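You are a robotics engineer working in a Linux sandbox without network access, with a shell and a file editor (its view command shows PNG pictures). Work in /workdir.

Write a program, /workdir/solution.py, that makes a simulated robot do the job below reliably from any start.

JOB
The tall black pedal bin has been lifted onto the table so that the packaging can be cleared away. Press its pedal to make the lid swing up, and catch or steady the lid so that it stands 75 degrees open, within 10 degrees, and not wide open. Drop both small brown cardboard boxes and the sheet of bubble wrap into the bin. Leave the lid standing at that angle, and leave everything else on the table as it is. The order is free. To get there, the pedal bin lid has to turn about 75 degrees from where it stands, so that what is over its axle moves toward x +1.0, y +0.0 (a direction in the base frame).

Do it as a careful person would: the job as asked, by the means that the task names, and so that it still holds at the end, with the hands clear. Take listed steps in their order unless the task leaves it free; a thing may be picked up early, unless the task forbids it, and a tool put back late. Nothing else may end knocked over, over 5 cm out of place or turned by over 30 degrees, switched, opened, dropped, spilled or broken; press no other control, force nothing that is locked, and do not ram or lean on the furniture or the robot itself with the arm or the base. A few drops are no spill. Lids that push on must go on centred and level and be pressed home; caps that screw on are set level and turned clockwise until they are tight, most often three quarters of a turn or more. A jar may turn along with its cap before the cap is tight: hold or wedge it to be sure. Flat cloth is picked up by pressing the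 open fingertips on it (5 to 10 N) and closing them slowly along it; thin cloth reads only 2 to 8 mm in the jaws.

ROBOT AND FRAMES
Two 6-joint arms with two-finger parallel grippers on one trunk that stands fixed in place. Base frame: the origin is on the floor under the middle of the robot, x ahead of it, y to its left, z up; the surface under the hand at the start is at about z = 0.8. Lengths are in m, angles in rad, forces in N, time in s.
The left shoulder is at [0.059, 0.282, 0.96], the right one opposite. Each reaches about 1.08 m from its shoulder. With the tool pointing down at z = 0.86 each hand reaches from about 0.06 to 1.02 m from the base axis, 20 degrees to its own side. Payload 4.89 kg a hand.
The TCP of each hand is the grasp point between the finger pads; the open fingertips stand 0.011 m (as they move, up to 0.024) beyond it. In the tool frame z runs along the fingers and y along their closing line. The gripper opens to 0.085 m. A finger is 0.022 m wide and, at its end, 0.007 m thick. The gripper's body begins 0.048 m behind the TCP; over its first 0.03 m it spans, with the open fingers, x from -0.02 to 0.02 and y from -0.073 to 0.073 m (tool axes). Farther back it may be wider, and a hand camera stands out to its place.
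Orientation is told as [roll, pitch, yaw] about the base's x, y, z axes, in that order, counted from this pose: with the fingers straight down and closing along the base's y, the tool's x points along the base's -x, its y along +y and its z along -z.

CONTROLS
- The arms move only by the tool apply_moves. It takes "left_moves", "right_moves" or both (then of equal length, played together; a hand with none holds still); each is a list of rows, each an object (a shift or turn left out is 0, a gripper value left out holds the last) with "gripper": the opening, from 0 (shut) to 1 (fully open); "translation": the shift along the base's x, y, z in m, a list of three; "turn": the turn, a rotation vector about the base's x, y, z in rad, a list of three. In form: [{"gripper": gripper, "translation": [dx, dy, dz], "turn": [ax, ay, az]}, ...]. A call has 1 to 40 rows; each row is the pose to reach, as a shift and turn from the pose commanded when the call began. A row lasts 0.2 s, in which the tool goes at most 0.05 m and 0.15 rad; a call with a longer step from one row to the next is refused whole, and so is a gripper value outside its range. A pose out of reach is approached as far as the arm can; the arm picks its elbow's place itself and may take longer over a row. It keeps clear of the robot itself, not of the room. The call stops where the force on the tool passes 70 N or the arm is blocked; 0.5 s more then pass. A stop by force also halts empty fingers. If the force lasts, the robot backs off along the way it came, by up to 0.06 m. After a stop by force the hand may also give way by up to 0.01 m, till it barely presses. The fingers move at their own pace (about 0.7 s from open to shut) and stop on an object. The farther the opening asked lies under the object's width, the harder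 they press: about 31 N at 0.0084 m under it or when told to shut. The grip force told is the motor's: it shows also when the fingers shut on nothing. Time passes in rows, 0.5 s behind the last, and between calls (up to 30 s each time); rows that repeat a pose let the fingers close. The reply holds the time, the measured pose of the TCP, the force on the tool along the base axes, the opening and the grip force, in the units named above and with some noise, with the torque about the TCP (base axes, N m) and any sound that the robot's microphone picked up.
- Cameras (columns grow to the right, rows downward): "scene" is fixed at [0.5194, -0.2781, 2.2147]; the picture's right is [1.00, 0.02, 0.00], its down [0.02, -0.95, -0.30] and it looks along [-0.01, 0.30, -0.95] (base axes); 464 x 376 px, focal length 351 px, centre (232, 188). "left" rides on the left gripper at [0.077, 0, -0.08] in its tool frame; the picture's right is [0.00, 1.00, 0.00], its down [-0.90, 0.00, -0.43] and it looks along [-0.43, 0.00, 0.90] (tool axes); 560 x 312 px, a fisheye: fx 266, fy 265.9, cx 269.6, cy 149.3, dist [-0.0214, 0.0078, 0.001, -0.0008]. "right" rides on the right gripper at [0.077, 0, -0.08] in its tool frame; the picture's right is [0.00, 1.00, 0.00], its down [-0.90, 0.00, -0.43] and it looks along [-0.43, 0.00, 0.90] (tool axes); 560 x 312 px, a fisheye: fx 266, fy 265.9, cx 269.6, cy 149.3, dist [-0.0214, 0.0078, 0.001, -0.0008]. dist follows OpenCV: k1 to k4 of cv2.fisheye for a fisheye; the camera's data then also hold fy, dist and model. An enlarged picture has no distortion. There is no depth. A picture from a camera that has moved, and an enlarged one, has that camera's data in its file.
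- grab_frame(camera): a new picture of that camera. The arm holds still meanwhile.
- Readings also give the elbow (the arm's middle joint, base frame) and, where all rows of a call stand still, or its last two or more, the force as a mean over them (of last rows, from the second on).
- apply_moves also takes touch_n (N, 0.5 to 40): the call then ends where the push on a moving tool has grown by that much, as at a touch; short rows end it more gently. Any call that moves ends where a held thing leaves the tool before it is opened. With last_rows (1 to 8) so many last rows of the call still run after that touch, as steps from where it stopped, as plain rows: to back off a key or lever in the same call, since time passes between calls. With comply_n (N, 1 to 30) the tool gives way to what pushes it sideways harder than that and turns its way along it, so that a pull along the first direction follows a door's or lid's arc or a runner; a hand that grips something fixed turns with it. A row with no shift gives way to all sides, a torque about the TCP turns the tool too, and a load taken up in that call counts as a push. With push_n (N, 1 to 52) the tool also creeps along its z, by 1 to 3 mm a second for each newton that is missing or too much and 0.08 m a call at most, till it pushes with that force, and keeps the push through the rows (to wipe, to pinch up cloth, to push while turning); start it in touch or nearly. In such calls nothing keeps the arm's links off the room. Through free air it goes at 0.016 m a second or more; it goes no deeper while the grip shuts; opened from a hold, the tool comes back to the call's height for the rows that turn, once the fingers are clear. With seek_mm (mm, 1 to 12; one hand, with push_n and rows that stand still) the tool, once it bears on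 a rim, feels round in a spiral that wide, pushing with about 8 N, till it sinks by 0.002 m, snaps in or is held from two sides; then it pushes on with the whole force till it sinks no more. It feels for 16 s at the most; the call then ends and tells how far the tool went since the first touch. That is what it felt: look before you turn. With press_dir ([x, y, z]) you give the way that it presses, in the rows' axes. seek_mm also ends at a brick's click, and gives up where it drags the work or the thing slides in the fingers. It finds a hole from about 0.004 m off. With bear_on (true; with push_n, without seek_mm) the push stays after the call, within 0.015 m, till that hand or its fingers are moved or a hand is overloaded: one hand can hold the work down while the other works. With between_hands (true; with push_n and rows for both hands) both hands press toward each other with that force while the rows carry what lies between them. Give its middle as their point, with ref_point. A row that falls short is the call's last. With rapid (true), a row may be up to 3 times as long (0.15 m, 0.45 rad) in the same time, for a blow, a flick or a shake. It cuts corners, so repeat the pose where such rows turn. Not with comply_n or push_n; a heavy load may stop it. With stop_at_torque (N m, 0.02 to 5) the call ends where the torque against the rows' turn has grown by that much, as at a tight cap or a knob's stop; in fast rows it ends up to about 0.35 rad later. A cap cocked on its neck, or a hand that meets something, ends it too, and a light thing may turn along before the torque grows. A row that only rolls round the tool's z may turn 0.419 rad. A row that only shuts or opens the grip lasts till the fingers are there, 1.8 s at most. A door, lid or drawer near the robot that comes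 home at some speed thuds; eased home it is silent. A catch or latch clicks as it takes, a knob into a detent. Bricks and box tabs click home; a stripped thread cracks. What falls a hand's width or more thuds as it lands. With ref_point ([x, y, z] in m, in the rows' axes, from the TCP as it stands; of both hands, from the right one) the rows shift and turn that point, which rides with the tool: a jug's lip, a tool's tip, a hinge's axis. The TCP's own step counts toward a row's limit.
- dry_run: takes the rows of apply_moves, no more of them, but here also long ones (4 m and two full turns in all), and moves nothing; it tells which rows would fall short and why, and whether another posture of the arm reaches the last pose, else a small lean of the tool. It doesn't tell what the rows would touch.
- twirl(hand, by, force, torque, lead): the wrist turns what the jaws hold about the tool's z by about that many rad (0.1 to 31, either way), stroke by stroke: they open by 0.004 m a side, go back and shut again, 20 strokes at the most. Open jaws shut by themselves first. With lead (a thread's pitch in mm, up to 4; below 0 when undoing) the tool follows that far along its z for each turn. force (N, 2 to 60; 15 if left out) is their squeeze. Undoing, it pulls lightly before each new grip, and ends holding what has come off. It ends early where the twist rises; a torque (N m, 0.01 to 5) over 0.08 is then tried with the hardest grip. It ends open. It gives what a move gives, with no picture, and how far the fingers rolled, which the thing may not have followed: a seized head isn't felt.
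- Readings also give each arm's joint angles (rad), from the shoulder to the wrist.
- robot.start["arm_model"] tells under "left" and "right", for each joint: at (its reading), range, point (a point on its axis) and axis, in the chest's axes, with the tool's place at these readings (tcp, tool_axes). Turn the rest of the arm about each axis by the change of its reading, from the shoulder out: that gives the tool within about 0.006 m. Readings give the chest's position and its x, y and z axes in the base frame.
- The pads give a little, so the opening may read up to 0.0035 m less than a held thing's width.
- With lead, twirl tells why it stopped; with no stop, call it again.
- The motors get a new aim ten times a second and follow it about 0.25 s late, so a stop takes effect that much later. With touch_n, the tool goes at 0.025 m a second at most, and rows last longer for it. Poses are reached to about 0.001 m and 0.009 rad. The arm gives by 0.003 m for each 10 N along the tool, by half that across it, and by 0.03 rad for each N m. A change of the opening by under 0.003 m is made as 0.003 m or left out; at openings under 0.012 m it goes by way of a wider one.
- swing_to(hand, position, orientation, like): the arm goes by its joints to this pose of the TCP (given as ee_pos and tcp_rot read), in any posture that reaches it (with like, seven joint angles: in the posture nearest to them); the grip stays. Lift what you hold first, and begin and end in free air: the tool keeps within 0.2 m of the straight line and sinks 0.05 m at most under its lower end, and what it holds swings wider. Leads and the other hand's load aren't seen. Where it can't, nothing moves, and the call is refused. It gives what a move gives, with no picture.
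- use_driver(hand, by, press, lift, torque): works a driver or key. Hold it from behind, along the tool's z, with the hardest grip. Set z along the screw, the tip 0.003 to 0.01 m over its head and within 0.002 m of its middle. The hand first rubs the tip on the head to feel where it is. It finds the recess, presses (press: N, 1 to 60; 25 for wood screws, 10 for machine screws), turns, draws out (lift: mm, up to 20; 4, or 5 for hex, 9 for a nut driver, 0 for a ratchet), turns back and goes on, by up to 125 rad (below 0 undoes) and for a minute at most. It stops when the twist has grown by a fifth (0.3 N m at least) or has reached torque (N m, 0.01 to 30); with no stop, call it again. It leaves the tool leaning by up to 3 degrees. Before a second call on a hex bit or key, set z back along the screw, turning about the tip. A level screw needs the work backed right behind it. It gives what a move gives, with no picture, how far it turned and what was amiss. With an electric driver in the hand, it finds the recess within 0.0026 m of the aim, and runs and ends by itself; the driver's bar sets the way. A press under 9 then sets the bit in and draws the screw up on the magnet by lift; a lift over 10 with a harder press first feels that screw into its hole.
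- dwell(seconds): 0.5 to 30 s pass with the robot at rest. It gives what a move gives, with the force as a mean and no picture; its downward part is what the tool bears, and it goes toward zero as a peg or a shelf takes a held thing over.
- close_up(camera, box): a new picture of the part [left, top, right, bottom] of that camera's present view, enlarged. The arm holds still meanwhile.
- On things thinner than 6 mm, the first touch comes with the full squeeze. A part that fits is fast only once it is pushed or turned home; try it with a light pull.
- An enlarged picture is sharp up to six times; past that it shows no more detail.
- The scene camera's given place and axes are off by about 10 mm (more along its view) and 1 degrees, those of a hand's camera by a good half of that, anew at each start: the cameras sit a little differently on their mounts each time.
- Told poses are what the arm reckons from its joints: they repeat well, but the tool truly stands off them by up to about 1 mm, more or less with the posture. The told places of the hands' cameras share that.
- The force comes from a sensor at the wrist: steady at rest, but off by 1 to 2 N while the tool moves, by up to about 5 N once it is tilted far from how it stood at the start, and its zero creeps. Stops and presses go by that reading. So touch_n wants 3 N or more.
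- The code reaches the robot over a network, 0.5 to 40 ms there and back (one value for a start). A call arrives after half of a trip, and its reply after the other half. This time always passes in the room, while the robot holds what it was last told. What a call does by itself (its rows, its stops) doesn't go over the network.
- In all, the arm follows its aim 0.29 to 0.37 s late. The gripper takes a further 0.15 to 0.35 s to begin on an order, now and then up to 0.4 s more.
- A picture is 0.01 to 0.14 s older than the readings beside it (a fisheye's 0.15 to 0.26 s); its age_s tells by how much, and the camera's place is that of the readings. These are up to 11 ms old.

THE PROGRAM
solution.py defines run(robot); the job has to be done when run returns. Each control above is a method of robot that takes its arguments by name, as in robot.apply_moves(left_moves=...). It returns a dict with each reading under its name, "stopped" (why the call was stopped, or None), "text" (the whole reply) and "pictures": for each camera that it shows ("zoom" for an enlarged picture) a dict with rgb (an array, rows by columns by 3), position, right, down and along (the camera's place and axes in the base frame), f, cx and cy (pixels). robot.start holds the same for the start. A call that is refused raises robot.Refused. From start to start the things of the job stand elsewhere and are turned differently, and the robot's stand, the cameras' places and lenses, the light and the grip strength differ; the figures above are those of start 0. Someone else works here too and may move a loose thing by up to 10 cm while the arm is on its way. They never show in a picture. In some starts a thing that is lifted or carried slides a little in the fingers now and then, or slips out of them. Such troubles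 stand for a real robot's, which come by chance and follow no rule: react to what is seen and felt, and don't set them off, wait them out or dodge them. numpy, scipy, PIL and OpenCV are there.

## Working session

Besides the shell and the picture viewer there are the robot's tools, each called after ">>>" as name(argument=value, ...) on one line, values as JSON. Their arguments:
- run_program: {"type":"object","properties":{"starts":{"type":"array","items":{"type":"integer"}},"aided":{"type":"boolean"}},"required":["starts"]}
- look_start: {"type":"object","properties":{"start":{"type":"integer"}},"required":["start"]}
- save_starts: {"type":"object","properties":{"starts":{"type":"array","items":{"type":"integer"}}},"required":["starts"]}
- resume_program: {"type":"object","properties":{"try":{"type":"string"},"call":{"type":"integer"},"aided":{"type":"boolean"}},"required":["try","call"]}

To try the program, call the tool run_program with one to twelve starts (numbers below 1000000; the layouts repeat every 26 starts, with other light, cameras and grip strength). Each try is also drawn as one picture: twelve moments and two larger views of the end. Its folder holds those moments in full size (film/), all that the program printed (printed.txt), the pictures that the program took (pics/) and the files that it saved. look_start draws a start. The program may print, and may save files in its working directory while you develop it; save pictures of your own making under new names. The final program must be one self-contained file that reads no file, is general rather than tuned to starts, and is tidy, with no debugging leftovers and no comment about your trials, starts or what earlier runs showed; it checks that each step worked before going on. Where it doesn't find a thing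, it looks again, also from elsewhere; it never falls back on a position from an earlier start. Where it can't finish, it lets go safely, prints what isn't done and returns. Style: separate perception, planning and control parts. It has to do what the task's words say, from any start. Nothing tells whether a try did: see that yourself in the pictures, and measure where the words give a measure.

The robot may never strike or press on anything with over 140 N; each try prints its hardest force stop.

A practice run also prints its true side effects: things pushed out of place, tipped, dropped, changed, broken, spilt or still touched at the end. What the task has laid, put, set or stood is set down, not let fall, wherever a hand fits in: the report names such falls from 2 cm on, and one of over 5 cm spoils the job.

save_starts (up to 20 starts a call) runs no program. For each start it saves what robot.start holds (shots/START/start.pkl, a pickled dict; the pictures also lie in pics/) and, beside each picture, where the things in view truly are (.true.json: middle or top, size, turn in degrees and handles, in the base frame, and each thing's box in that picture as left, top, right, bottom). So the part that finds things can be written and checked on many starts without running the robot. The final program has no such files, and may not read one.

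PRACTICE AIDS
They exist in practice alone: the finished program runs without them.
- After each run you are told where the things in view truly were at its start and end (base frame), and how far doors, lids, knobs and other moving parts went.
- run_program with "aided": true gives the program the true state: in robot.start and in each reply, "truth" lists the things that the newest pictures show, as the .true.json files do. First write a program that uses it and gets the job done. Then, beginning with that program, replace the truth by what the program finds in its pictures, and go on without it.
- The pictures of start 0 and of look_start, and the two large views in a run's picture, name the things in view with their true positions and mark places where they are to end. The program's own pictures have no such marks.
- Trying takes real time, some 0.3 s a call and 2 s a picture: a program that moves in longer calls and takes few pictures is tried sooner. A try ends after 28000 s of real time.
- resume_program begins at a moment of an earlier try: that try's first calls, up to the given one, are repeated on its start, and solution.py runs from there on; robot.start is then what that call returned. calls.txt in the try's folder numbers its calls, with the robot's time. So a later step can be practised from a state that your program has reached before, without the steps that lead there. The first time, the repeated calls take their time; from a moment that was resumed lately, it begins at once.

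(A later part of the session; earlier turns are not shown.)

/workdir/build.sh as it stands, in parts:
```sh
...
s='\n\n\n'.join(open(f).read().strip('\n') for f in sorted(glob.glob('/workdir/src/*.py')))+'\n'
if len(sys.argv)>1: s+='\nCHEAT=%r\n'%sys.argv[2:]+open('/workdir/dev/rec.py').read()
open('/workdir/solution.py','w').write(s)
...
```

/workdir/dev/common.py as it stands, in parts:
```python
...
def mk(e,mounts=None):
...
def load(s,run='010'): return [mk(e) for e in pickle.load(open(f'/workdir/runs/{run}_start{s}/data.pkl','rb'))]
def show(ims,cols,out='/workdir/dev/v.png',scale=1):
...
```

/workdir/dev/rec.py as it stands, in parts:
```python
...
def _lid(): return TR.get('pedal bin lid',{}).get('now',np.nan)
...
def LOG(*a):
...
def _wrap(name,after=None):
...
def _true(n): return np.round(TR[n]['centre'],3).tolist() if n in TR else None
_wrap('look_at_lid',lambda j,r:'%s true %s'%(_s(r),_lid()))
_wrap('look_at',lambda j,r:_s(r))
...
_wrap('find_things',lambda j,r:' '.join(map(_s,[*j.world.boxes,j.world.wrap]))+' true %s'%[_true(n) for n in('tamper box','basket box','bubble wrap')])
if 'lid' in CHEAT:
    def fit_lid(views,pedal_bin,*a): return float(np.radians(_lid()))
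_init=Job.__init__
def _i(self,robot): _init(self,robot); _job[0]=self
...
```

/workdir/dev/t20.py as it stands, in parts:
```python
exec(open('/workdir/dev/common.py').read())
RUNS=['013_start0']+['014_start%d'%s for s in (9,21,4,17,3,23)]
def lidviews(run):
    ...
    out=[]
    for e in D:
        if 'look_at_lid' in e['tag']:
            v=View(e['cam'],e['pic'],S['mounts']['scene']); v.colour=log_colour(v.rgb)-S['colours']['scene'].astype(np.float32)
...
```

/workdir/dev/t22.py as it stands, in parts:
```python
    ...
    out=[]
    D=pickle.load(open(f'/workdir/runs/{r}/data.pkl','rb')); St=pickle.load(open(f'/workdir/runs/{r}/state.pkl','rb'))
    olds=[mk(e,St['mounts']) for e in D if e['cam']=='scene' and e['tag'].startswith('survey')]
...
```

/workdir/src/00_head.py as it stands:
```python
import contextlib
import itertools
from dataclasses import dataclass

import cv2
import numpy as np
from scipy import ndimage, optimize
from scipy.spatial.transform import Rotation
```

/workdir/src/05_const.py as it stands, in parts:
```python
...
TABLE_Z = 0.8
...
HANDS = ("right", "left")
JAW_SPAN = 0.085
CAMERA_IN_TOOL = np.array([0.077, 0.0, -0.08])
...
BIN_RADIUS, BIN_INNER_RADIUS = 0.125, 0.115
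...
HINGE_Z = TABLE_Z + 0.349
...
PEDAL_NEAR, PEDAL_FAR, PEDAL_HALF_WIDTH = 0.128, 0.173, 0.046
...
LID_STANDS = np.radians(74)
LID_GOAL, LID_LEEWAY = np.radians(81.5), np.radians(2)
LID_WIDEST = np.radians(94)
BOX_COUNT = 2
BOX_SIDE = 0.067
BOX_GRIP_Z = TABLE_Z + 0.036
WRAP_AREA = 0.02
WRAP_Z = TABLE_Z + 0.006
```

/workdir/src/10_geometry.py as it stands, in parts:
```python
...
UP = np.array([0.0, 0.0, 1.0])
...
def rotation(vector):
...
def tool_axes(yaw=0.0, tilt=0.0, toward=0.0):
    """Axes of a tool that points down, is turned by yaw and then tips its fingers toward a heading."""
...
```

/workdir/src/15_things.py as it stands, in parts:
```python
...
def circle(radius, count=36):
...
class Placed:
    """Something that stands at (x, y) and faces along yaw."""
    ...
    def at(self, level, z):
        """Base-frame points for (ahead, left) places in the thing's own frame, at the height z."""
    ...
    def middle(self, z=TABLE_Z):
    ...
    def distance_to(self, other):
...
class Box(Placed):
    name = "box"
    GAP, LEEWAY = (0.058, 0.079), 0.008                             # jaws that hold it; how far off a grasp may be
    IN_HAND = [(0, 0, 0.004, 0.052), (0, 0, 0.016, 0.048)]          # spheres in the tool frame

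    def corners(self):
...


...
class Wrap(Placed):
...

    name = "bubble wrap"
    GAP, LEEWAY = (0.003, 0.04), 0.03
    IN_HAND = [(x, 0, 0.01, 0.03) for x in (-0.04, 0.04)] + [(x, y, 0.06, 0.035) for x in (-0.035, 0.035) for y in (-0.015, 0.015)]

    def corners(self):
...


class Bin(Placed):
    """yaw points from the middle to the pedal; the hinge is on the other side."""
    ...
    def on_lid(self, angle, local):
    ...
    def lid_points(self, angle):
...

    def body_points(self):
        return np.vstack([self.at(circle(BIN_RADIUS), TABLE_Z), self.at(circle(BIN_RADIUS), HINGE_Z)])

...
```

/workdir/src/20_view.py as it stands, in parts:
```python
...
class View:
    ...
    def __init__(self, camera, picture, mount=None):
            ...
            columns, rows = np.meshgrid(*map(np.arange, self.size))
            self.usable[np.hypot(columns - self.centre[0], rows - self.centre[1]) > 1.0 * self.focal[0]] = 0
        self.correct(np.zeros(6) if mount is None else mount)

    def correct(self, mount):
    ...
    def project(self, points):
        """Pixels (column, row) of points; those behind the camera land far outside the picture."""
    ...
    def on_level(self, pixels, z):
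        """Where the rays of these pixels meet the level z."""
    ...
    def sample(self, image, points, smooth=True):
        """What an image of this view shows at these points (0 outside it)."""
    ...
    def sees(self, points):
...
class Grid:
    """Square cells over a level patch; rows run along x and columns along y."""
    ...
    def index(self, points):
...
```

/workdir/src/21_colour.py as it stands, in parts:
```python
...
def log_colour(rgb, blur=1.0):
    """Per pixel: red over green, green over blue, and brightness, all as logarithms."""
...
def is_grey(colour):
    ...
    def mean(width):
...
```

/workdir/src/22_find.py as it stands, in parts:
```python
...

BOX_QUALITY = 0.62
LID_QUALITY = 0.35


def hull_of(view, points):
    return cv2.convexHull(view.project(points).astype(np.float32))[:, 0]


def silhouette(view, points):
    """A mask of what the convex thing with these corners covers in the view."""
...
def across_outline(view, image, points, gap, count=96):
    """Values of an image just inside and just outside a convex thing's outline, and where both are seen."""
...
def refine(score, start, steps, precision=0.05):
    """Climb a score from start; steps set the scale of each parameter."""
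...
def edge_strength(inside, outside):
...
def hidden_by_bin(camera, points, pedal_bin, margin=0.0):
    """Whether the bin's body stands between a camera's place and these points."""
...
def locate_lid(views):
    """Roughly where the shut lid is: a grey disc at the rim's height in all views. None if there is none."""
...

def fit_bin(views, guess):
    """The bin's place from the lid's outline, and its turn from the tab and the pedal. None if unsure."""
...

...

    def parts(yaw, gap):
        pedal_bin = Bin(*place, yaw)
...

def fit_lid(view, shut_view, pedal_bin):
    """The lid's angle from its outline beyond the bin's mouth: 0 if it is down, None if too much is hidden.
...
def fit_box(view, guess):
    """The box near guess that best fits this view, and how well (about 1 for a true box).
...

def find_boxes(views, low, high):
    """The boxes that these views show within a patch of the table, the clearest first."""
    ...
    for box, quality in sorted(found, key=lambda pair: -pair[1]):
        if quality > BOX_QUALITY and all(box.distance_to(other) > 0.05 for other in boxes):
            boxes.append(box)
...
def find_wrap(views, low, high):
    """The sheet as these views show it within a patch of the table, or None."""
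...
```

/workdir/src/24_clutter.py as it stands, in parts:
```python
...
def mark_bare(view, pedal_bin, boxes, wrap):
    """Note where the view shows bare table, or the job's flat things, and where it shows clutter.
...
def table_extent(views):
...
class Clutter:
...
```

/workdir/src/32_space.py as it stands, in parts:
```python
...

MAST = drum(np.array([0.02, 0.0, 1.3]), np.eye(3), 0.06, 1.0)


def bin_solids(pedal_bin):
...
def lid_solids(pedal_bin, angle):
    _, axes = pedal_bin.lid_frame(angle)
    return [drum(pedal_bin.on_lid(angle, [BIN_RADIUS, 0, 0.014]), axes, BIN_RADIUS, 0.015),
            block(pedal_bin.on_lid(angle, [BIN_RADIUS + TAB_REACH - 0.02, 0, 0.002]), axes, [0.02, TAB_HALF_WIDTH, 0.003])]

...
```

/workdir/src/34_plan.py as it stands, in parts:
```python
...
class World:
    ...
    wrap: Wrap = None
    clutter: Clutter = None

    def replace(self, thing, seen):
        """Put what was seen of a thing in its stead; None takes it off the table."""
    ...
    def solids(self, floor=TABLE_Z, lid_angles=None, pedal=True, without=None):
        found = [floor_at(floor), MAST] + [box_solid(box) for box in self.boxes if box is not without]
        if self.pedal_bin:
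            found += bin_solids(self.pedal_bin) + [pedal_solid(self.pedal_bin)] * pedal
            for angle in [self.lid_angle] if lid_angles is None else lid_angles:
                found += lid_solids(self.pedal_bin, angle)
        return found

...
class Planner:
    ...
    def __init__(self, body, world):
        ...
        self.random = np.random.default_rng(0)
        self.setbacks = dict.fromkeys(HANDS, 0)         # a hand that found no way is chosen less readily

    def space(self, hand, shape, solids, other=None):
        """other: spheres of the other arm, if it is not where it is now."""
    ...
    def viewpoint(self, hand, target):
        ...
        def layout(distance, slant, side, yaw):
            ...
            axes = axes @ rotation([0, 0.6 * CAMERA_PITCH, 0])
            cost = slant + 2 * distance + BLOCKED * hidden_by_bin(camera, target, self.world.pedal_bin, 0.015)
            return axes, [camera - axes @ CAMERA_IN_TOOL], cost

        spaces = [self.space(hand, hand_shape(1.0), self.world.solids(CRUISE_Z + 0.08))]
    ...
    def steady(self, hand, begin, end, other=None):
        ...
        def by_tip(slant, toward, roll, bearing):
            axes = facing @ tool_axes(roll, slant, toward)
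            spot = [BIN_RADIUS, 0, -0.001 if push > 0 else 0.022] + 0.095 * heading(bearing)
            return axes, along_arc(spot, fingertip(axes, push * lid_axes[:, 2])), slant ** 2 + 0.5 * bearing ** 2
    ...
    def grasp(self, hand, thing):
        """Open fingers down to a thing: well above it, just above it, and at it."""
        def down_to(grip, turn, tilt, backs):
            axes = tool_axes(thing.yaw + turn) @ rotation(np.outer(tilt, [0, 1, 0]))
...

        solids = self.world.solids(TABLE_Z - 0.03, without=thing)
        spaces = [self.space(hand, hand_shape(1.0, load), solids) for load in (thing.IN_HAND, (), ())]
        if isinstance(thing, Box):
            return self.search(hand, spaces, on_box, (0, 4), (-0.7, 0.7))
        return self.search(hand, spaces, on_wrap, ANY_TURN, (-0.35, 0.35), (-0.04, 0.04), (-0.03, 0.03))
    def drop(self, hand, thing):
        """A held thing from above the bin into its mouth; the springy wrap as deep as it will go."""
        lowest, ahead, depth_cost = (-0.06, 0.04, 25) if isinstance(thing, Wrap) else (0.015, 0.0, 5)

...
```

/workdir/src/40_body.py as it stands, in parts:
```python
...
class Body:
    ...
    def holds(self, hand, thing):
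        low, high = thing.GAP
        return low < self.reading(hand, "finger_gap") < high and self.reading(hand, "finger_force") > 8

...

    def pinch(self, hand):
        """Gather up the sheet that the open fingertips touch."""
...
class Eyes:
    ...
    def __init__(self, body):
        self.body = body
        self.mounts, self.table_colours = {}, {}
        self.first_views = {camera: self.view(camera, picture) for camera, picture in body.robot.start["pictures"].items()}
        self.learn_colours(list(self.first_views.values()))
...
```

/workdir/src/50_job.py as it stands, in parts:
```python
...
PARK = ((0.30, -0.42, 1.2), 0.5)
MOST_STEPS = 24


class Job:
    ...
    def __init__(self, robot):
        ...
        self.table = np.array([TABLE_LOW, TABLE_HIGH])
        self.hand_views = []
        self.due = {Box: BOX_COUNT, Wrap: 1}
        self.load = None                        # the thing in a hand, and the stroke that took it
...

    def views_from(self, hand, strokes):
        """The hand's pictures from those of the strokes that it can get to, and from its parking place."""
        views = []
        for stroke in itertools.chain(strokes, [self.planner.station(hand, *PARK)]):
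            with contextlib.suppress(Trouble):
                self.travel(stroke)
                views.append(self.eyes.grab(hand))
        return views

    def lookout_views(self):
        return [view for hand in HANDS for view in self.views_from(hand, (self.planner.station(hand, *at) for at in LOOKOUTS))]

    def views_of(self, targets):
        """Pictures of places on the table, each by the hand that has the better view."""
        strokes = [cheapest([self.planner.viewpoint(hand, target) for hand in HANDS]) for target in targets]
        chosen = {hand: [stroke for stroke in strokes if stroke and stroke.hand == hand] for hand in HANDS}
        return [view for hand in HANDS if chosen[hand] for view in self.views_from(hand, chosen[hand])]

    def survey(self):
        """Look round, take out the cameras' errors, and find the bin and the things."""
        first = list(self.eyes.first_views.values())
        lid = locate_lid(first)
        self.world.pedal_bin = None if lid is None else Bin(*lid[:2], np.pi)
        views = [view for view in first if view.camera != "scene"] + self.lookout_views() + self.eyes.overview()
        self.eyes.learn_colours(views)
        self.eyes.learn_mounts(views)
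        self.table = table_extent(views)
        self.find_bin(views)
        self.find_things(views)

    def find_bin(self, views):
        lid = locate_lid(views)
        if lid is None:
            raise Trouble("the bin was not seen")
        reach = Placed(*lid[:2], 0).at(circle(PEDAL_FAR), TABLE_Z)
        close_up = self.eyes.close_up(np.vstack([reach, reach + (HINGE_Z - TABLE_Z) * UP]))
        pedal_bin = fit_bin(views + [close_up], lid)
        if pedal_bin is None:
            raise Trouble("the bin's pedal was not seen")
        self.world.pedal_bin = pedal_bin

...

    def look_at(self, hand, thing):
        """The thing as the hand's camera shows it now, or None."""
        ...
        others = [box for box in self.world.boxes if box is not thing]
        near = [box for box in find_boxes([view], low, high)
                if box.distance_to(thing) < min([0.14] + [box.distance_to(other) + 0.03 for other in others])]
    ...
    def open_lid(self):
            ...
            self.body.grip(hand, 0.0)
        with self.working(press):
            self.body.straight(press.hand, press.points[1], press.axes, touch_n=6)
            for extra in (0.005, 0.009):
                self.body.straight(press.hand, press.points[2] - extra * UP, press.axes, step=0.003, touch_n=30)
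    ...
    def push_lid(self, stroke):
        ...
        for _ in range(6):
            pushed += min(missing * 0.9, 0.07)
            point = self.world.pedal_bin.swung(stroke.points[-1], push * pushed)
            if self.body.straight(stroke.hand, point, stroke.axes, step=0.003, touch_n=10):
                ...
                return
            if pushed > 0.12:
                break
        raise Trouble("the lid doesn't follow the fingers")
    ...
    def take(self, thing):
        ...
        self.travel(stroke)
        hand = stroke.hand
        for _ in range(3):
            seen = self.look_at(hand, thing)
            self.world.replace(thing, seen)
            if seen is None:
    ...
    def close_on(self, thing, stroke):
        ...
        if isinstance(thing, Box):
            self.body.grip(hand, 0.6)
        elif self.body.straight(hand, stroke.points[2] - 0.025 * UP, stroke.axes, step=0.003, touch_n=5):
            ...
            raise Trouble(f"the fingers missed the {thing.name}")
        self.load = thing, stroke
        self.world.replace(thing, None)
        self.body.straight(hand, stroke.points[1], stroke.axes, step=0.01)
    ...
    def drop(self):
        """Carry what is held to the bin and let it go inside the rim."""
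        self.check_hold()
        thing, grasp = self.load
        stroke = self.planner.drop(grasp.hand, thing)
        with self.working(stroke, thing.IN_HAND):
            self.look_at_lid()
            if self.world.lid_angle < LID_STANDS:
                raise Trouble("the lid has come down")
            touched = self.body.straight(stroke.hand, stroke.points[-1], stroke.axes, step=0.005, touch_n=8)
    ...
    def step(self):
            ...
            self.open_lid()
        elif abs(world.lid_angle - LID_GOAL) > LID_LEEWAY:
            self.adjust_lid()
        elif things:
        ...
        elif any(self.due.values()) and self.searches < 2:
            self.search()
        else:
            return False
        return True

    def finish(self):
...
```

```bash
cd /workdir && cat > dev/t23.py <<'E'
exec(open('/workdir/dev/common.py').read())
r='014_start17'; D=pickle.load(open(f'/workdir/runs/{r}/data.pkl','rb')); St=pickle.load(open(f'/workdir/runs/{r}/state.pkl','rb'))
ims=[]
for i,e in enumerate(D):
    if i<61: continue
    v=mk(e,St['mounts']); v.colour=log_colour(v.rgb)-St['colours'][e['cam']].astype(np.float32)
    B=Box(0.304,-0.232,np.radians(77)); px=v.project(B.middle(0.84))
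    if not((px>0).all() and (px<v.size).all()): continue
    b,q=fit_box(v,B); print(i,e['tag'],e['cam'],v.sees(B.corners()).sum(),np.round([b.x,b.y,np.degrees(b.yaw),q],3),len(find_boxes([v],(0.2,-0.35),(0.4,-0.1))))
    im=v.rgb.copy(); im[v.usable==0]=im[v.usable==0]*0.7+[40,0,0]; im=im.astype(np.uint8)
    cv2.polylines(im,[np.rint(v.project(b.corners()[4:])).astype(np.int32)],True,(0,255,0),1)
    c=cv2.getRectSubPix(im,(150,150),tuple(map(float,px))); c=cv2.resize(c,(300,300)); cv2.putText(c,str(i),(3,15),0,0.5,(255,255,0),1); ims.append(c)
show(ims,6)
E
python3 dev/t23.py
```

```text
63 start scene 8 [ 0.304 -0.226 77.158  0.575] 0
71 start scene 8 [ 0.304 -0.226 77.187  0.578] 0
73 search right 8 [ 0.297 -0.232 74.478  0.515] 0
74 search right 8 [ 0.305 -0.228 77.217  0.672] 1
75 search right 8 [ 0.305 -0.227 76.382  0.593] 0
76 search right 8 [ 0.303 -0.234 76.212  0.566] 0
77 search left 1 [ 0.304 -0.233 81.547  0.018] 0
79 search left 8 [ 0.303 -0.228 78.547  0.522] 0
80 search left 8 [ 0.303 -0.231 78.259  0.444] 0
83 search scene 8 [ 0.304 -0.226 77.125  0.577] 0
88 start scene 8 [ 0.304 -0.226 77.155  0.578] 0
92 search right 8 [ 0.299 -0.232 75.29   0.575] 0
95 search right 8 [ 0.303 -0.234 76.368  0.565] 0
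99 search left 4 [ 0.303 -0.227 79.617  0.243] 0
100 search left 2 [ 0.305 -0.239 82.634  0.033] 0
102 search left 8 [ 0.303 -0.231 78.231  0.444] 0
105 search scene 8 [ 0.304 -0.226 77.301  0.574] 0
110 start scene 8 [ 0.304 -0.226 77.193  0.577] 0
```

View /workdir/dev/v.png

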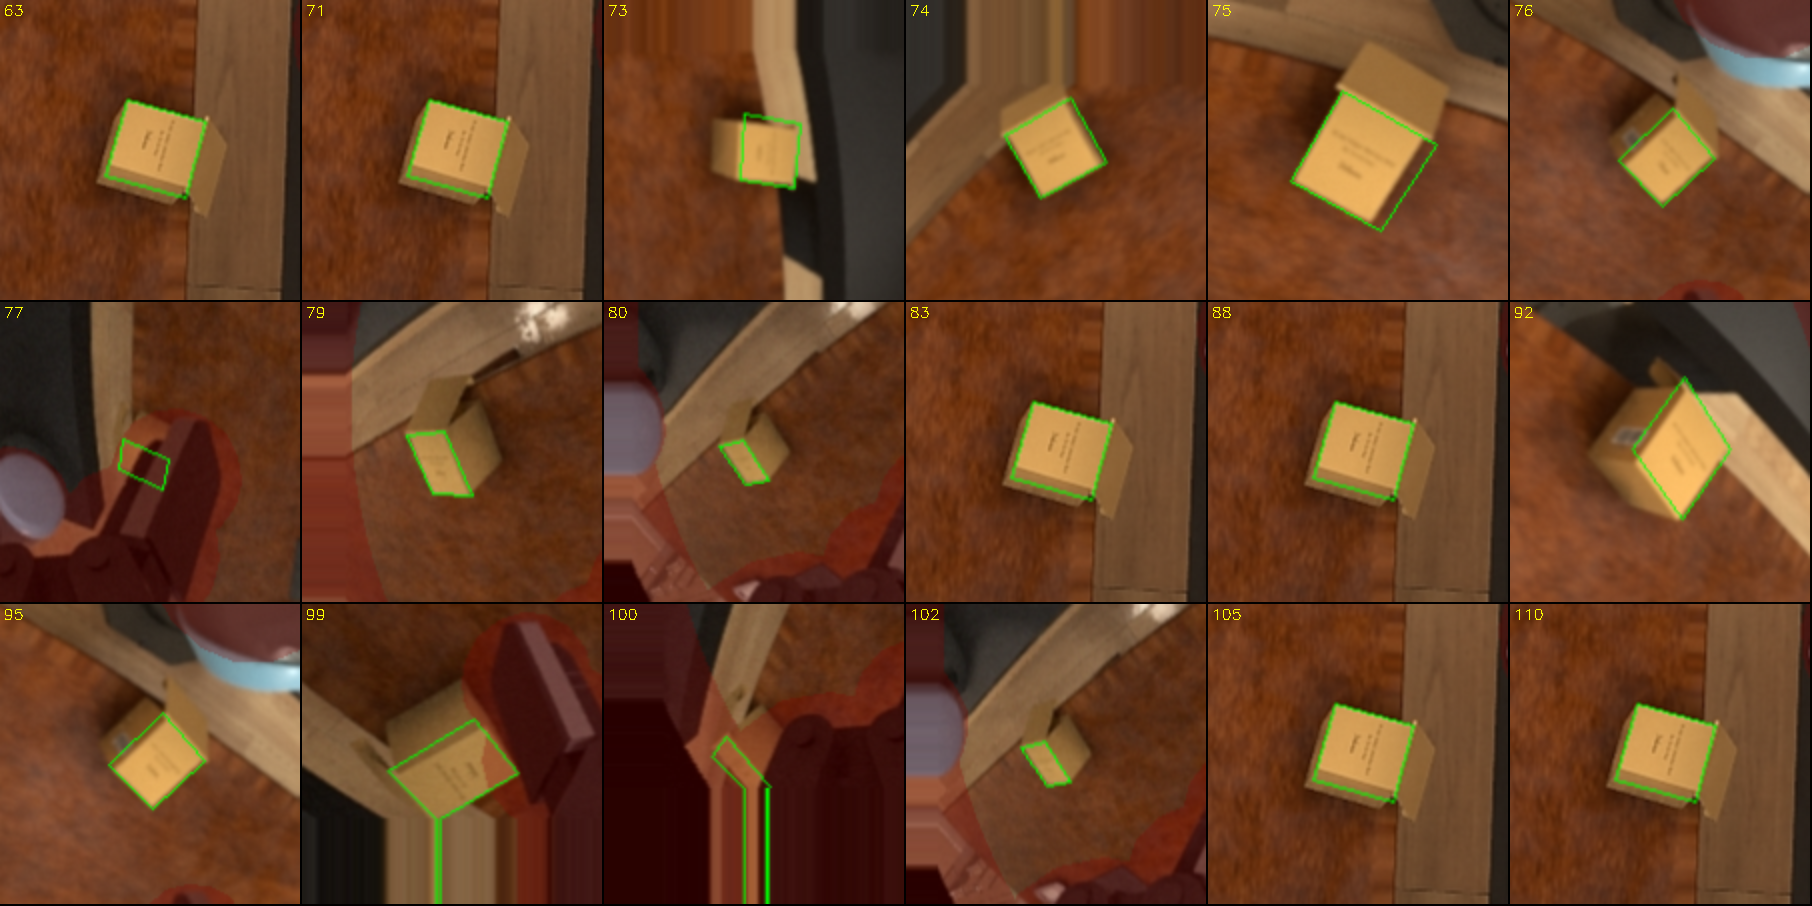

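```bash
cd /workdir && cat > dev/t24.py <<'E'
exec(open('/workdir/dev/t20.py').read().split("if __name__")[0])
if len(sys.argv)>1: RUNS=sys.argv[1:]
_fb=fit_box; C=[]
def fit_box(v,g):
    r=_fb(v,g); C.append(r); return r
for r in RUNS:
    D=pickle.load(open(f'/workdir/runs/{r}/data.pkl','rb')); St=pickle.load(open(f'/workdir/runs/{r}/state.pkl','rb'))
    T=[];F=[]
    b=Bin(*D[-1]['bin'])
    for i,e in enumerate(D):
        if 'lid' in e['tag'] or 'find_bin' in e['tag'] or i<3: continue
        v=mk(e,St['mounts']); v.colour=log_colour(v.rgb)-St['colours'][e['cam']].astype(np.float32)
        World(b,np.radians(e['truth'].get('pedal bin lid',{}).get('now',0))).hide_bin(v)
        C.clear(); find_boxes([v],*St['table'])
        tr=[e['truth'][n]['centre'] for n in('tamper box','basket box') if n in e['truth']]
        for bx,q in C:
            d=min(np.hypot(bx.x-t[0],bx.y-t[1]) for t in tr)
            (T if d<0.015 else F).append((round(q,2),i,e['cam'][0],round(bx.x,2),round(bx.y,2),round(d,2)))
    print(r,St['table'].round(2).tolist(),'true',np.percentile([t[0] for t in T],[0,10,25,50]),'\n   false',[tuple(map(lambda x:x if isinstance(x,(str,int)) else float(x),f)) for f in sorted(F)[::-1][:8]])
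E
time python3 dev/t24.py
```

```text
013_start0 [[0.27, -0.85], [1.13, 0.84]] true [0.54   0.602  0.6475 0.905 ] 
   false [(0.45, 3, 'r', 0.83, 0.0, 0.33), (0.39, 41, 'r', 0.83, -0.02, 0.24), (0.36, 48, 's', 0.83, -0.03, 0.25), (0.36, 40, 's', 0.83, -0.03, 0.25), (0.35, 10, 'l', 0.71, 0.66, 0.82), (0.35, 4, 'r', 0.83, -0.02, 0.31), (0.34, 24, 's', 0.83, -0.03, 0.3), (0.34, 14, 's', 0.83, -0.0, 0.33)]
014_start9 [[0.22, -0.78], [1.07, 0.84]] true [0.41   0.599  0.6225 0.815 ] 
   false [(0.5, 8, 'l', 0.78, 0.08, 0.21), (0.42, 3, 'r', 0.77, 0.11, 0.23), (0.4, 48, 'r', 0.78, 0.08, 0.25), (0.4, 4, 'r', 0.78, 0.1, 0.23), (0.39, 3, 'r', 1.02, -0.43, 0.49), (0.35, 53, 's', 0.78, 0.07, 0.26), (0.34, 55, 's', 0.76, 0.06, 0.26), (0.34, 47, 's', 0.76, 0.06, 0.26)]
014_start21 [[0.26, -0.84], [1.12, 0.63]] true [0.52 0.64 0.76 1.02] 
   false [(0.41, 3, 'r', 0.82, -0.28, 0.18), (0.39, 42, 'r', 0.83, -0.28, 0.25), (0.35, 49, 's', 0.83, -0.27, 0.24), (0.35, 41, 's', 0.83, -0.27, 0.24), (0.35, 33, 's', 0.83, -0.27, 0.24), (0.29, 3, 'r', 0.81, -0.29, 0.16), (0.27, 14, 's', 0.81, -0.25, 0.21), (0.25999999046325684, 7, 'l', 0.49, -0.28, 0.03)]
014_start4 [[0.22, -0.78], [1.08, 0.83]] true [0.6   0.67  0.685 0.87 ] 
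   false [(0.46, 8, 'l', 0.78, 0.08, 0.11), (0.44, 3, 'r', 0.77, 0.11, 0.14), (0.42, 42, 'l', 0.79, 0.09, 0.25), (0.41, 7, 'l', 0.78, 0.08, 0.12), (0.41, 4, 'r', 0.78, 0.1, 0.12), (0.38999998569488525, 34, 'r', 0.78, 0.09, 0.12), (0.37, 3, 'r', 1.02, -0.43, 0.48), (0.36, 25, 's', 0.74, 0.1, 0.15)]
014_start17 [[0.26, -0.85], [1.12, 0.83]] true [0.25  0.572 0.58  0.69 ] 
   false [(0.48, 73, 'r', 0.83, -0.05, 0.22), (0.43, 4, 'r', 0.83, -0.06, 0.32), (0.41, 3, 'r', 0.83, -0.05, 0.32), (0.4, 74, 'r', 0.83, -0.06, 0.24), (0.4, 57, 'r', 0.83, -0.04, 0.22), (0.4, 10, 'l', 0.7, 0.61, 0.83), (0.39, 75, 'r', 0.27, -0.22, 0.03), (0.39, 8, 'l', 0.83, -0.08, 0.3)]
014_start3 [[0.22, -0.84], [1.08, 0.84]] true [0.54  0.608 0.775 0.83 ] 
   false [(0.49, 3, 'r', 0.77, 0.01, 0.2), (0.46, 8, 'l', 0.78, -0.03, 0.16), (0.45, 4, 'r', 0.79, -0.01, 0.17), (0.44, 3, 'r', 0.78, -0.01, 0.18), (0.41, 41, 'r', 0.78, -0.02, 0.23), (0.35, 13, 's', 0.77, -0.0, 0.19), (0.35, 3, 'r', 1.02, -0.54, 0.43), (0.34, 37, 's', 0.77, 0.0, 0.21)]
014_start23 [[0.22, -0.78], [1.07, 0.84]] true [0.54  0.652 0.69  0.83 ] 
   false [(0.5, 8, 'l', 0.78, 0.08, 0.26), (0.39, 4, 'r', 0.78, 0.1, 0.27), (0.39, 3, 'r', 1.03, -0.43, 0.38), (0.37, 41, 'r', 0.78, 0.08, 0.25), (0.36, 3, 'r', 0.76, 0.1, 0.25), (0.34, 32, 's', 0.78, 0.08, 0.27), (0.33, 40, 's', 0.78, 0.08, 0.25), (0.33, 24, 's', 0.78, 0.08, 0.27)]
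real	0m22.988s
user	0m22.434s
sys	0m0.943s
```

```bash
cd /workdir && python3 - <<'E'
def sub(p,*pairs):
    s=open(p).read()
    for a,b in pairs:
        assert s.count(a)==1,(p,a,s.count(a))
        s=s.replace(a,b)
    open(p,'w').write(s)
def between(p,a,b,new):
    s=open(p).read(); i=s.index(a); j=s.index(b,i) if b else len(s)
    open(p,'w').write(s[:i]+new+s[j:])

sub('src/00_head.py',('import contextlib','''"""Open a pedal bin by its pedal, steady its lid, and drop two boxes and a sheet of bubble wrap into it.

Perception fits simple models of these things to the pictures, planning picks free strokes and routes,
and control plays them. The job looks again before every step and after it.
"""

import contextlib'''))
sub('src/05_const.py',('np.radians(81.5), np.radians(2)','np.radians(81), np.radians(2.3)'),
    ('BOX_GRIP_Z = TABLE_Z + 0.036\n','BOX_GRIP_DEPTH = 0.023                                     # any deeper, and the fingers\' links meet its top\nBOX_SQUEEZE = 8.0                                          # N; its walls give at about three times this\n'))
sub('src/15_things.py',
 ('''    GAP, LEEWAY = (0.058, 0.079), 0.008                             # jaws that hold it; how far off a grasp may be
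    IN_HAND = [(0, 0, 0.004, 0.052), (0, 0, 0.016, 0.048)]          # spheres in the tool frame''',
  '''    GAP, LEEWAY = (0.05, 0.08), 0.008                               # jaws that hold it; how far off a grasp may be
    IN_HAND = [(0, 0, 0.01, 0.052), (0, 0, 0.024, 0.048)]           # spheres in the tool frame'''),
 ('(0.003, 0.04), 0.03','(0.002, 0.04), 0.03'),
 ('''    def body_points(self):''','''    def rim_points(self, margin=0.0):
        return self.at(circle(BIN_RADIUS + margin, 72), HINGE_Z + 0.002)

    def body_points(self):'''),
 ('np.vstack([self.at(circle(BIN_RADIUS), TABLE_Z), self.at(circle(BIN_RADIUS), HINGE_Z)])','np.vstack([self.at(circle(BIN_RADIUS), TABLE_Z), self.rim_points()])'))
sub('src/20_view.py',
 ('''        self.correct(np.zeros(6) if mount is None else mount)
''','''        self.colour = None                      # log colour, relative to the bare table
        self.bare = self.cluttered = None       # masks
        self.correct(np.zeros(6) if mount is None else mount)
'''),('> 1.0 * self.focal[0]','> self.focal[0]'))

p='src/22_find.py'
between(p,'BOX_QUALITY = 0.62','def hull_of','''BOX_QUALITY = 0.62
TUMBLED_BOX_QUALITY = 0.45        # enough where nothing stood before that could be taken for a box
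LID_QUALITY = 0.36


''')
between(p,'def fit_bin(','    def parts(yaw','''def rim_score(views, place, gap):
    """How well the bin's round outline shows with its middle at this place."""
    found = [across_outline(view, view.colour, Bin(*place, 0).rim_points(), gap) for view in views]
    return sum(np.mean(edge_strength(inside, outside) * is_grey(inside) * seen) for inside, outside, seen in found)


def fit_rim(views, place):
    for gap in (0.012, 0.005, 0.002):
        place, _ = refine(lambda p: rim_score(views, p, gap), place, np.full(2, gap))
    return place


def fit_bin(views, guess):
    """The bin's place from the lid's outline, and its turn from the tab and the pedal. None if unsure."""
    above = [view for view in views if view.camera == "scene" and view.sees(guess)]
    if not above:
        return None
    place = fit_rim(above, guess[:2])

''')
between(p,'def fit_lid(','def fit_box(','''def shifted_bin(view, pedal_bin):
    """The bin at its new place if its rim shows clearly better somewhere else; otherwise None."""
    here = pedal_bin.middle()[:2]
    places = Grid(here - 0.12, here + 0.121, 0.01).points(0).reshape(-1, 3)[:, :2]
    place = fit_rim([view], max(places, key=lambda p: rim_score([view], p, 0.007)))
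    gain = rim_score([view], place, 0.004) - rim_score([view], here, 0.004)
    return Bin(*place, pedal_bin.yaw) if gain > 0.2 and np.linalg.norm(place - here) > 0.006 else None


def change_map(view, earlier):
    """Per pixel, from 0 to 1, how much a fixed camera's view differs from its earlier ones."""
    points = view.on_level(np.indices(view.size).T, TABLE_Z)
    before = view.colour.copy()
    for old in earlier:
        within = old.sample(np.ones(old.usable.shape, np.float32), points) > 0.999
        before[within] = old.sample(old.colour, points)[within]
    return edge_strength(view.colour - np.median(view.colour - before, axis=(0, 1)), before)


def fit_lid(view, shut_views, pedal_bin):
    """The lid's angle from its outline beyond the bin's mouth: 0 if it is down, None if too much is hidden.

    What the open lid covers is greyer than what lies around it, and has changed since the lid was shut."""
    view.usable[silhouette(view, pedal_bin.rim_points(0.006))] = 0
    image = np.dstack([view.colour, change_map(view, shut_views)]).astype(np.float32)

    def match(angle, gap):
        inside, outside, seen = across_outline(view, image, pedal_bin.lid_points(angle), gap, 160)
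        greyer = np.clip(0.4 + (outside[:, 0] - inside[:, 0]) / 0.3, 0, 1)
        fit = edge_strength(inside[:, :3], outside[:, :3]) * greyer + inside[:, 3] - outside[:, 3]
        return np.sum(fit * seen) / max(seen.sum(), 40) / 2, seen.mean()

    angles = np.radians(np.arange(30, 96, 1.0))
    scores, shares = np.transpose([match(angle, 0.004) for angle in angles])
    if scores.max() < LID_QUALITY:
        return 0.0 if shares[angles > LID_STANDS].min() > 0.4 else None
    angles = angles[np.argmax(scores)] + np.radians(np.arange(-2, 2.01, 0.1))
    return angles[np.argmax(ndimage.gaussian_filter1d([match(angle, 0.002)[0] for angle in angles], 2))]


''')
sub(p,('def find_boxes(views, low, high):','def find_boxes(views, low, high, first_clutter):'),
 ('''        if quality > BOX_QUALITY and all(''','''        was_bare = first_clutter and first_clutter.distance(box.middle(TABLE_Z + 0.02)[None])[0] > 0.01
        if quality > (TUMBLED_BOX_QUALITY if was_bare else BOX_QUALITY) and all('''))
s=open(p).read()
s=s.replace('''        was_bare = first_clutter and first_clutter.distance(box.middle(TABLE_Z + 0.02)[None])[0] > 0.01
        if quality > (TUMBLED_BOX_QUALITY if was_bare else BOX_QUALITY) and all(box.distance_to(other) > 0.05 for other in boxes):''',
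'''        was_bare = first_clutter and first_clutter.distance(box.middle(TABLE_Z + 0.02)[None])[0] > 0.01
        enough = TUMBLED_BOX_QUALITY if was_bare else BOX_QUALITY
        if quality > enough and all(box.distance_to(other) > 0.05 for other in boxes):''')
open(p,'w').write(s)

sub('src/32_space.py',
 ('''    return [drum(pedal_bin.on_lid(angle, [BIN_RADIUS, 0, 0.014]), axes, BIN_RADIUS, 0.015),
''','''    return [drum(pedal_bin.on_lid(angle, [BIN_RADIUS, 0, 0.011]), axes, BIN_RADIUS, 0.012),
            drum(pedal_bin.on_lid(angle, [BIN_RADIUS, 0, 0.028]), axes, 0.09, 0.008),
'''),
 ('''1.3]), np.eye(3), 0.06, 1.0)
''','''1.3]), np.eye(3), 0.06, 1.0)
UNSEEN_BIN = block(np.array([0.85, 0.0, TABLE_Z]), np.eye(3), [0.45, 0.9, 0.39])      # wherever it may stand
'''))
sub('src/34_plan.py',
 ('''    clutter: Clutter = None
''','''    clutter: Clutter = None
    first_clutter: Clutter = None
'''),
 ('''        if self.pedal_bin:
            found += bin_solids(self.pedal_bin) + [pedal_solid(self.pedal_bin)] * pedal
            for angle in [self.lid_angle] if lid_angles is None else lid_angles:
                found += lid_solids(self.pedal_bin, angle)
        return found''','''        if self.pedal_bin is None:
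            return found + [UNSEEN_BIN]
        for angle in [self.lid_angle] if lid_angles is None else lid_angles:
            found += lid_solids(self.pedal_bin, angle)
        return found + bin_solids(self.pedal_bin) + [pedal_solid(self.pedal_bin)] * pedal'''),
 ('''less readily
''','''less readily
        self.failed_grasps = []                         # and so is a grasp like one of these
'''),
 ('''            cost = slant + 2 * distance + BLOCKED * hidden_by_bin(camera, target, self.world.pedal_bin, 0.015)
            return axes, [camera - axes @ CAMERA_IN_TOOL], cost
''','''            hidden = self.world.pedal_bin is not None and hidden_by_bin(camera, target, self.world.pedal_bin, 0.015)
            return axes, [camera - axes @ CAMERA_IN_TOOL], slant + 2 * distance + BLOCKED * hidden
'''),
 ('else 0.022]','else 0.026]'))
between('src/34_plan.py','        def down_to(','        solids = self.world.solids(TABLE_Z - 0.03','''        def down_to(spot, turn, tilt, backs, cost):
            axes = tool_axes(thing.yaw + turn) @ rotation(np.outer(tilt, [0, 1, 0]))
            points = [spot - np.reshape(back, (-1, 1)) * axes[..., 2] for back in backs]
            for failed in self.failed_grasps:
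                near = np.linalg.norm(points[-1] - failed.points[-1], axis=-1) < 0.03
                cost = cost + 3 * near * (axes[..., 1] @ failed.axes[:, 1]) ** 2
            return axes, points, cost

        def on_box(face, tilt):
            backs = (0.135, 0.04, 0.013 * np.abs(np.tan(tilt)) - BOX_GRIP_DEPTH)
            return down_to(thing.middle(TABLE_Z + BOX_SIDE), np.floor(face) * np.pi / 2, tilt, backs, 6 * tilt ** 2)

        def on_wrap(turn, tilt, along, across):
            cost = 20 * tilt ** 2 + 6 * np.cos(turn) ** 2 + 1000 * along ** 2 + 1000 * across ** 2
            return down_to(thing.at(np.column_stack([along, across]), WRAP_Z + 0.022), turn, tilt, (0.19, 0.075, 0), cost)

''')
sub('src/34_plan.py',('(0, 4), (-0.7, 0.7))','(0, 4), (-0.6, 0.6))'),('else (0.015, 0.0, 5)','else (0.015, 0.01, 5)'))
sub('src/40_body.py',('"finger_force") > 8','"finger_force") > 2.5'),
 ('''    def pinch(self, hand):''','''    def squeeze(self, hand):
        """Close on a box step by step, and no harder than it takes."""
        for gap in BOX_SIDE - 0.0015 - 0.0032 * np.arange(4):
            self.grip(hand, gap / JAW_SPAN)
            if self.reading(hand, "finger_force") > BOX_SQUEEZE:
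                break

    def pinch(self, hand):'''),
 ('''        self.mounts, self.table_colours = {}, {}
''','''        self.mounts, self.table_colours = {}, {}
'''))

p='src/50_job.py'
sub(p,('''        self.hand_views = []
''','''        self.hand_views, self.shut_views = [], []
'''))
between(p,'    def views_from(','    def look_at(self','''    def views_from(self, hand, strokes):
        """The hand's pictures from those of the strokes that it can get to, and from its parking place."""
        views = []
        for stroke in [*strokes, self.planner.station(hand, *PARK)]:
            with contextlib.suppress(Trouble):
                self.travel(stroke)
                views.append(self.eyes.grab(hand))
        return views

    def lookout_views(self):
        return [view for hand in HANDS
                for view in self.views_from(hand, [self.planner.station(hand, *place) for place in LOOKOUTS])]

    def closer_views(self):
        """Pictures of the table's parts and of what lies behind the bin, each by the hand with the better view."""
        targets = [np.array([self.table[0, 0] + x, y, TABLE_Z]) for x in (0.15, 0.65) for y in (-0.45, 0.0, 0.35)]
        if self.world.pedal_bin:
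            targets += list(self.world.pedal_bin.at(circle(BIN_RADIUS + 0.09, 5), TABLE_Z))
        strokes = [cheapest([self.planner.viewpoint(hand, target) for hand in HANDS]) for target in targets]
        return [view for hand in HANDS
                for view in self.views_from(hand, [stroke for stroke in strokes if stroke and stroke.hand == hand])]

    def survey(self):
        """Look round, take out the cameras' errors, and find the bin and the things."""
        first = list(self.eyes.first_views.values())
        lid = locate_lid(first)
        self.world.pedal_bin = None if lid is None else Bin(*lid[:2], np.pi)
        views = [view for view in first if view.camera != "scene"] + self.lookout_views()
        self.shut_views = self.eyes.overview()
        views += self.shut_views
        self.eyes.learn_colours(views)
        self.eyes.learn_mounts(views)
        self.table = table_extent(views)
        if not self.find_bin(views) and not self.find_bin(views + self.closer_views()):
            raise Trouble("the bin and its pedal were not seen")
        self.find_things(views)
        self.world.first_clutter = self.world.clutter

    def find_bin(self, views):
        """Place the bin in the world; False if it or its pedal isn't seen."""
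        lid = locate_lid(views)
        if lid is None:
            return False
        reach = Placed(*lid[:2], 0).at(circle(PEDAL_FAR), TABLE_Z)
        close_up = self.eyes.close_up(np.vstack([reach, reach + (HINGE_Z - TABLE_Z) * UP]))
        pedal_bin = fit_bin(views + [close_up], lid)
        self.world.pedal_bin = pedal_bin or Bin(*lid[:2], np.pi)
        return pedal_bin is not None

    def find_things(self, views):
        """Bring the world up to date. What isn't seen now is kept until a look from close by shows it gone."""
        world = self.world
        for view in views:
            world.hide_bin(view)
        found = find_boxes(views, *self.table, world.first_clutter)[:BOX_COUNT]
        unseen = [box for box in world.boxes if all(box.distance_to(other) > 0.05 for other in found)]
        self.due[Box] = max(self.due[Box], len(found))
        world.boxes = (found + unseen)[:self.due[Box]]
        world.wrap = find_wrap(views, *self.table) or world.wrap
        if world.wrap:
            self.due[Wrap] = 1
        for view in views:
            mark_bare(view, world.pedal_bin, world.boxes, world.wrap)
        self.hand_views += [view for view in views if view.camera != "scene"]
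        overview = [view for view in views if view.camera == "scene"]
        world.clutter = Clutter(overview, self.hand_views, self.table[0, 0], [world.pedal_bin, *world.boxes])

    def search(self):
        """Look for missing things with the hands' cameras, the second time from closer by."""
        self.searches += 1
        views = self.lookout_views() if self.searches == 1 else self.closer_views()
        self.find_things(views + self.eyes.overview())

    def look_at_bin(self):
        """Make sure that the bin is still in its place, and measure the lid's angle; None if that is hidden."""
        pedal_bin = self.world.pedal_bin
        view = self.eyes.close_up(np.vstack([pedal_bin.lid_points(angle) for angle in (0, 0.8, LID_WIDEST)]))
        shifted = shifted_bin(view, pedal_bin)
        if shifted:
            self.world.pedal_bin = shifted
            raise Trouble("the bin has been moved")
        angle = fit_lid(view, self.shut_views, pedal_bin)
        if angle is not None:
            self.world.lid_angle = angle
        return angle

''')
s=open(p).read().replace('look_at_lid','look_at_bin'); open(p,'w').write(s)
sub(p,('find_boxes([view], low, high)','find_boxes([view], low, high, self.world.first_clutter)'),
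 ('''        with self.working(press):
''','''        with self.working(press):
            self.look_at_bin()
'''),
 ('''            pushed += min(missing * 0.9, 0.07)
''','''            pushed = min(pushed + min(missing * 0.9, 0.07), MOST_EXTRA_PUSH)
'''),
 ('''            if pushed > 0.12:
''','''            if pushed >= MOST_EXTRA_PUSH:
'''),
 ('''MOST_STEPS = 24
''','''MOST_STEPS = 30
MOST_EXTRA_PUSH = 0.045           # rad that the fingers may go past where the lid's model puts its goal
'''),
 ('''        hand = stroke.hand
        if self.body.straight(hand, stroke.points[2], stroke.axes, step=0.005, touch_n=6):
''','''        hand = stroke.hand
        self.planner.failed_grasps.append(stroke)               # until it is known to hold
        if self.body.straight(hand, stroke.points[2], stroke.axes, step=0.005, touch_n=6):
'''),
 ('self.body.grip(hand, 0.6)','self.body.squeeze(hand)'),
 ('''        self.load = thing, stroke
''','''        self.planner.failed_grasps.pop()
        self.load = thing, stroke
'''),
 ('''            self.check_hold()
            if touched:
''','''            if touched and self.body.holds(stroke.hand, thing):
'''),
 ('''        with self.working(stroke, thing.IN_HAND):
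            self.look_at_bin()
''','''        with self.working(stroke, thing.IN_HAND):
            self.check_hold()
            self.look_at_bin()
'''),
 ('''        elif abs(world.lid_angle - LID_GOAL) > LID_LEEWAY:
''','''        elif world.lid_angle < LID_GOAL - LID_LEEWAY:
'''),
 ('''            self.search()
        else:
''','''            self.search()
        elif world.lid_angle > LID_GOAL + LID_LEEWAY:
            self.adjust_lid()
        else:
'''))
sub('dev/rec.py',("_wrap('look_at_lid'","_wrap('look_at_bin'"),
 ("if 'lid' in CHEAT:\n    def fit_lid(views,pedal_bin,*a): return float(np.radians(_lid()))\n",
  """for _n in ('squeeze','pinch'):
    def _g(self,hand,f=getattr(Body,_n),n=_n):
        f(self,hand); LOG('  ',n,self.reading(hand,'finger_gap'),self.reading(hand,'finger_force'))
    setattr(Body,_n,_g)
"""))
E
sed -i "s/if 'look_at_lid' in e\['tag'\]/if 'look_at_lid' in e['tag'] or 'look_at_bin' in e['tag']/" dev/t20.py
./build.sh dev
cat > dev/t25.py <<'E'
exec(open('/workdir/dev/t20.py').read().split("if __name__")[0])
if len(sys.argv)>1: RUNS=sys.argv[1:]
rng=np.random.default_rng(0)
for r in RUNS:
    out=[]
    D=pickle.load(open(f'/workdir/runs/{r}/data.pkl','rb')); St=pickle.load(open(f'/workdir/runs/{r}/state.pkl','rb'))
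    for v,b,a,tag in lidviews(r)[:7]:
        t=time.time(); m=shifted_bin(v,b); t=time.time()-t
        d=rng.normal(size=2); d*=rng.uniform(0.02,0.1)/np.linalg.norm(d)
        m2=shifted_bin(v,Bin(b.x+d[0],b.y+d[1],b.yaw))
        out.append('%s%.0f %s s%.2f %s'%(tag[0],np.degrees(a),m and 'FALSE',rim_score([v],[b.x,b.y],0.004),m2 and '%.1fmm'%(1000*m2.distance_to(b))))
    print(r,' | '.join(out),'t%.2f'%t)
    V=[mk(e,St['mounts']) for e in D[-4:]]
    for v in V: v.colour=log_colour(v.rgb)-St['colours']['scene'].astype(np.float32); World(b,np.radians(81)).hide_bin(v)
    print('   wrap at end',find_wrap(V,*St['table']))
E
python3 dev/t25.py
```

```text
013_start0 o68 FALSE s0.55 5.3mm | o77 None s0.27 10.0mm | o81 None s0.30 None | o81 None s0.28 None | l81 FALSE s0.62 6.3mm | d81 None s0.33 10.5mm | l81 FALSE s0.62 6.6mm t0.11
   wrap at end None
014_start9 o64 None s0.62 3.7mm | o77 None s0.59 1.9mm | o81 None s0.59 2.4mm | o81 None s0.59 2.9mm | l81 None s0.73 3.5mm | l81 None s0.73 3.5mm | d81 None s0.47 3.5mm t0.12
   wrap at end None
014_start21 o61 None s0.58 9.3mm | o68 None s0.59 2.9mm | o75 None s0.61 2.9mm | o79 None s0.65 2.9mm | o81 None s0.64 2.6mm | l81 None s0.62 2.7mm | d81 None s0.29 15.2mm t0.11
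   wrap at end None
014_start4 o62 FALSE s0.53 6.6mm | o68 FALSE s0.52 6.5mm | o76 None s0.35 5.5mm | o81 None s0.38 5.4mm | o81 None s0.39 5.6mm | l81 FALSE s0.57 7.6mm | d81 FALSE s0.43 6.0mm t0.10
   wrap at end None
014_start17 o62 None s0.53 11.7mm | o68 None s0.54 1.9mm | o76 None s0.30 None | o80 None s0.31 4.5mm | o82 None s0.30 4.4mm | l82 None s0.65 1.4mm | d82 None s0.42 4.0mm t0.11
   wrap at end None
014_start3 o68 None s0.62 3.0mm | o76 None s0.40 4.8mm | o80 None s0.36 5.2mm | o82 None s0.37 5.1mm | l82 None s0.73 5.0mm | d82 None s0.49 5.1mm | l82 None s0.73 4.7mm t0.11
   wrap at end None
014_start23 o65 None s0.66 5.1mm | o76 None s0.42 4.2mm | o80 None s0.47 4.1mm | o82 None s0.49 4.4mm | l82 None s0.74 5.0mm | d82 None s0.63 4.5mm | l82 None s0.75 4.9mm t0.09
   wrap at end None
```

```bash
cd /workdir && cat > dev/t26.py <<'E'
exec(open('/workdir/dev/t20.py').read().split("if __name__")[0])
L=[lidviews(r)[-1] for r in RUNS]
def sc(r,z,g=0.0015):
    o=[]
    for v,b,a,t in L:
        i,u,seen=across_outline(v,v.colour,b.at(circle(r,72),z),g); o.append(np.mean(edge_strength(i,u)*is_grey(i)*seen*(u[:,0]>i[:,0]+0.1)))
    return np.mean(o)
print('     ',np.arange(0.117,0.128,0.001))
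for z in np.arange(0.330,0.356,0.003): print('%.3f'%z,np.array([sc(r,0.8+z) for r in np.arange(0.117,0.128,0.001)]).round(2))
E
python3 dev/t26.py
```

```text
      [0.117 0.118 0.119 0.12  0.121 0.122 0.123 0.124 0.125 0.126 0.127]
0.330 [0.   0.   0.   0.06 0.2  0.36 0.43 0.47 0.41 0.3  0.26]
0.333 [0.   0.   0.   0.   0.07 0.33 0.46 0.56 0.59 0.42 0.28]
0.336 [0.   0.   0.   0.   0.01 0.21 0.52 0.64 0.7  0.55 0.26]
0.339 [0.   0.   0.   0.   0.04 0.21 0.51 0.7  0.72 0.53 0.25]
0.342 [0.   0.   0.   0.04 0.14 0.29 0.46 0.64 0.62 0.43 0.27]
0.345 [0.   0.01 0.06 0.14 0.23 0.33 0.41 0.45 0.43 0.39 0.29]
0.348 [0.03 0.08 0.14 0.21 0.26 0.3  0.29 0.28 0.32 0.33 0.31]
0.351 [0.09 0.15 0.2  0.22 0.24 0.22 0.21 0.23 0.25 0.29 0.26]
0.354 [0.15 0.18 0.19 0.18 0.18 0.17 0.19 0.19 0.19 0.23 0.25]
```

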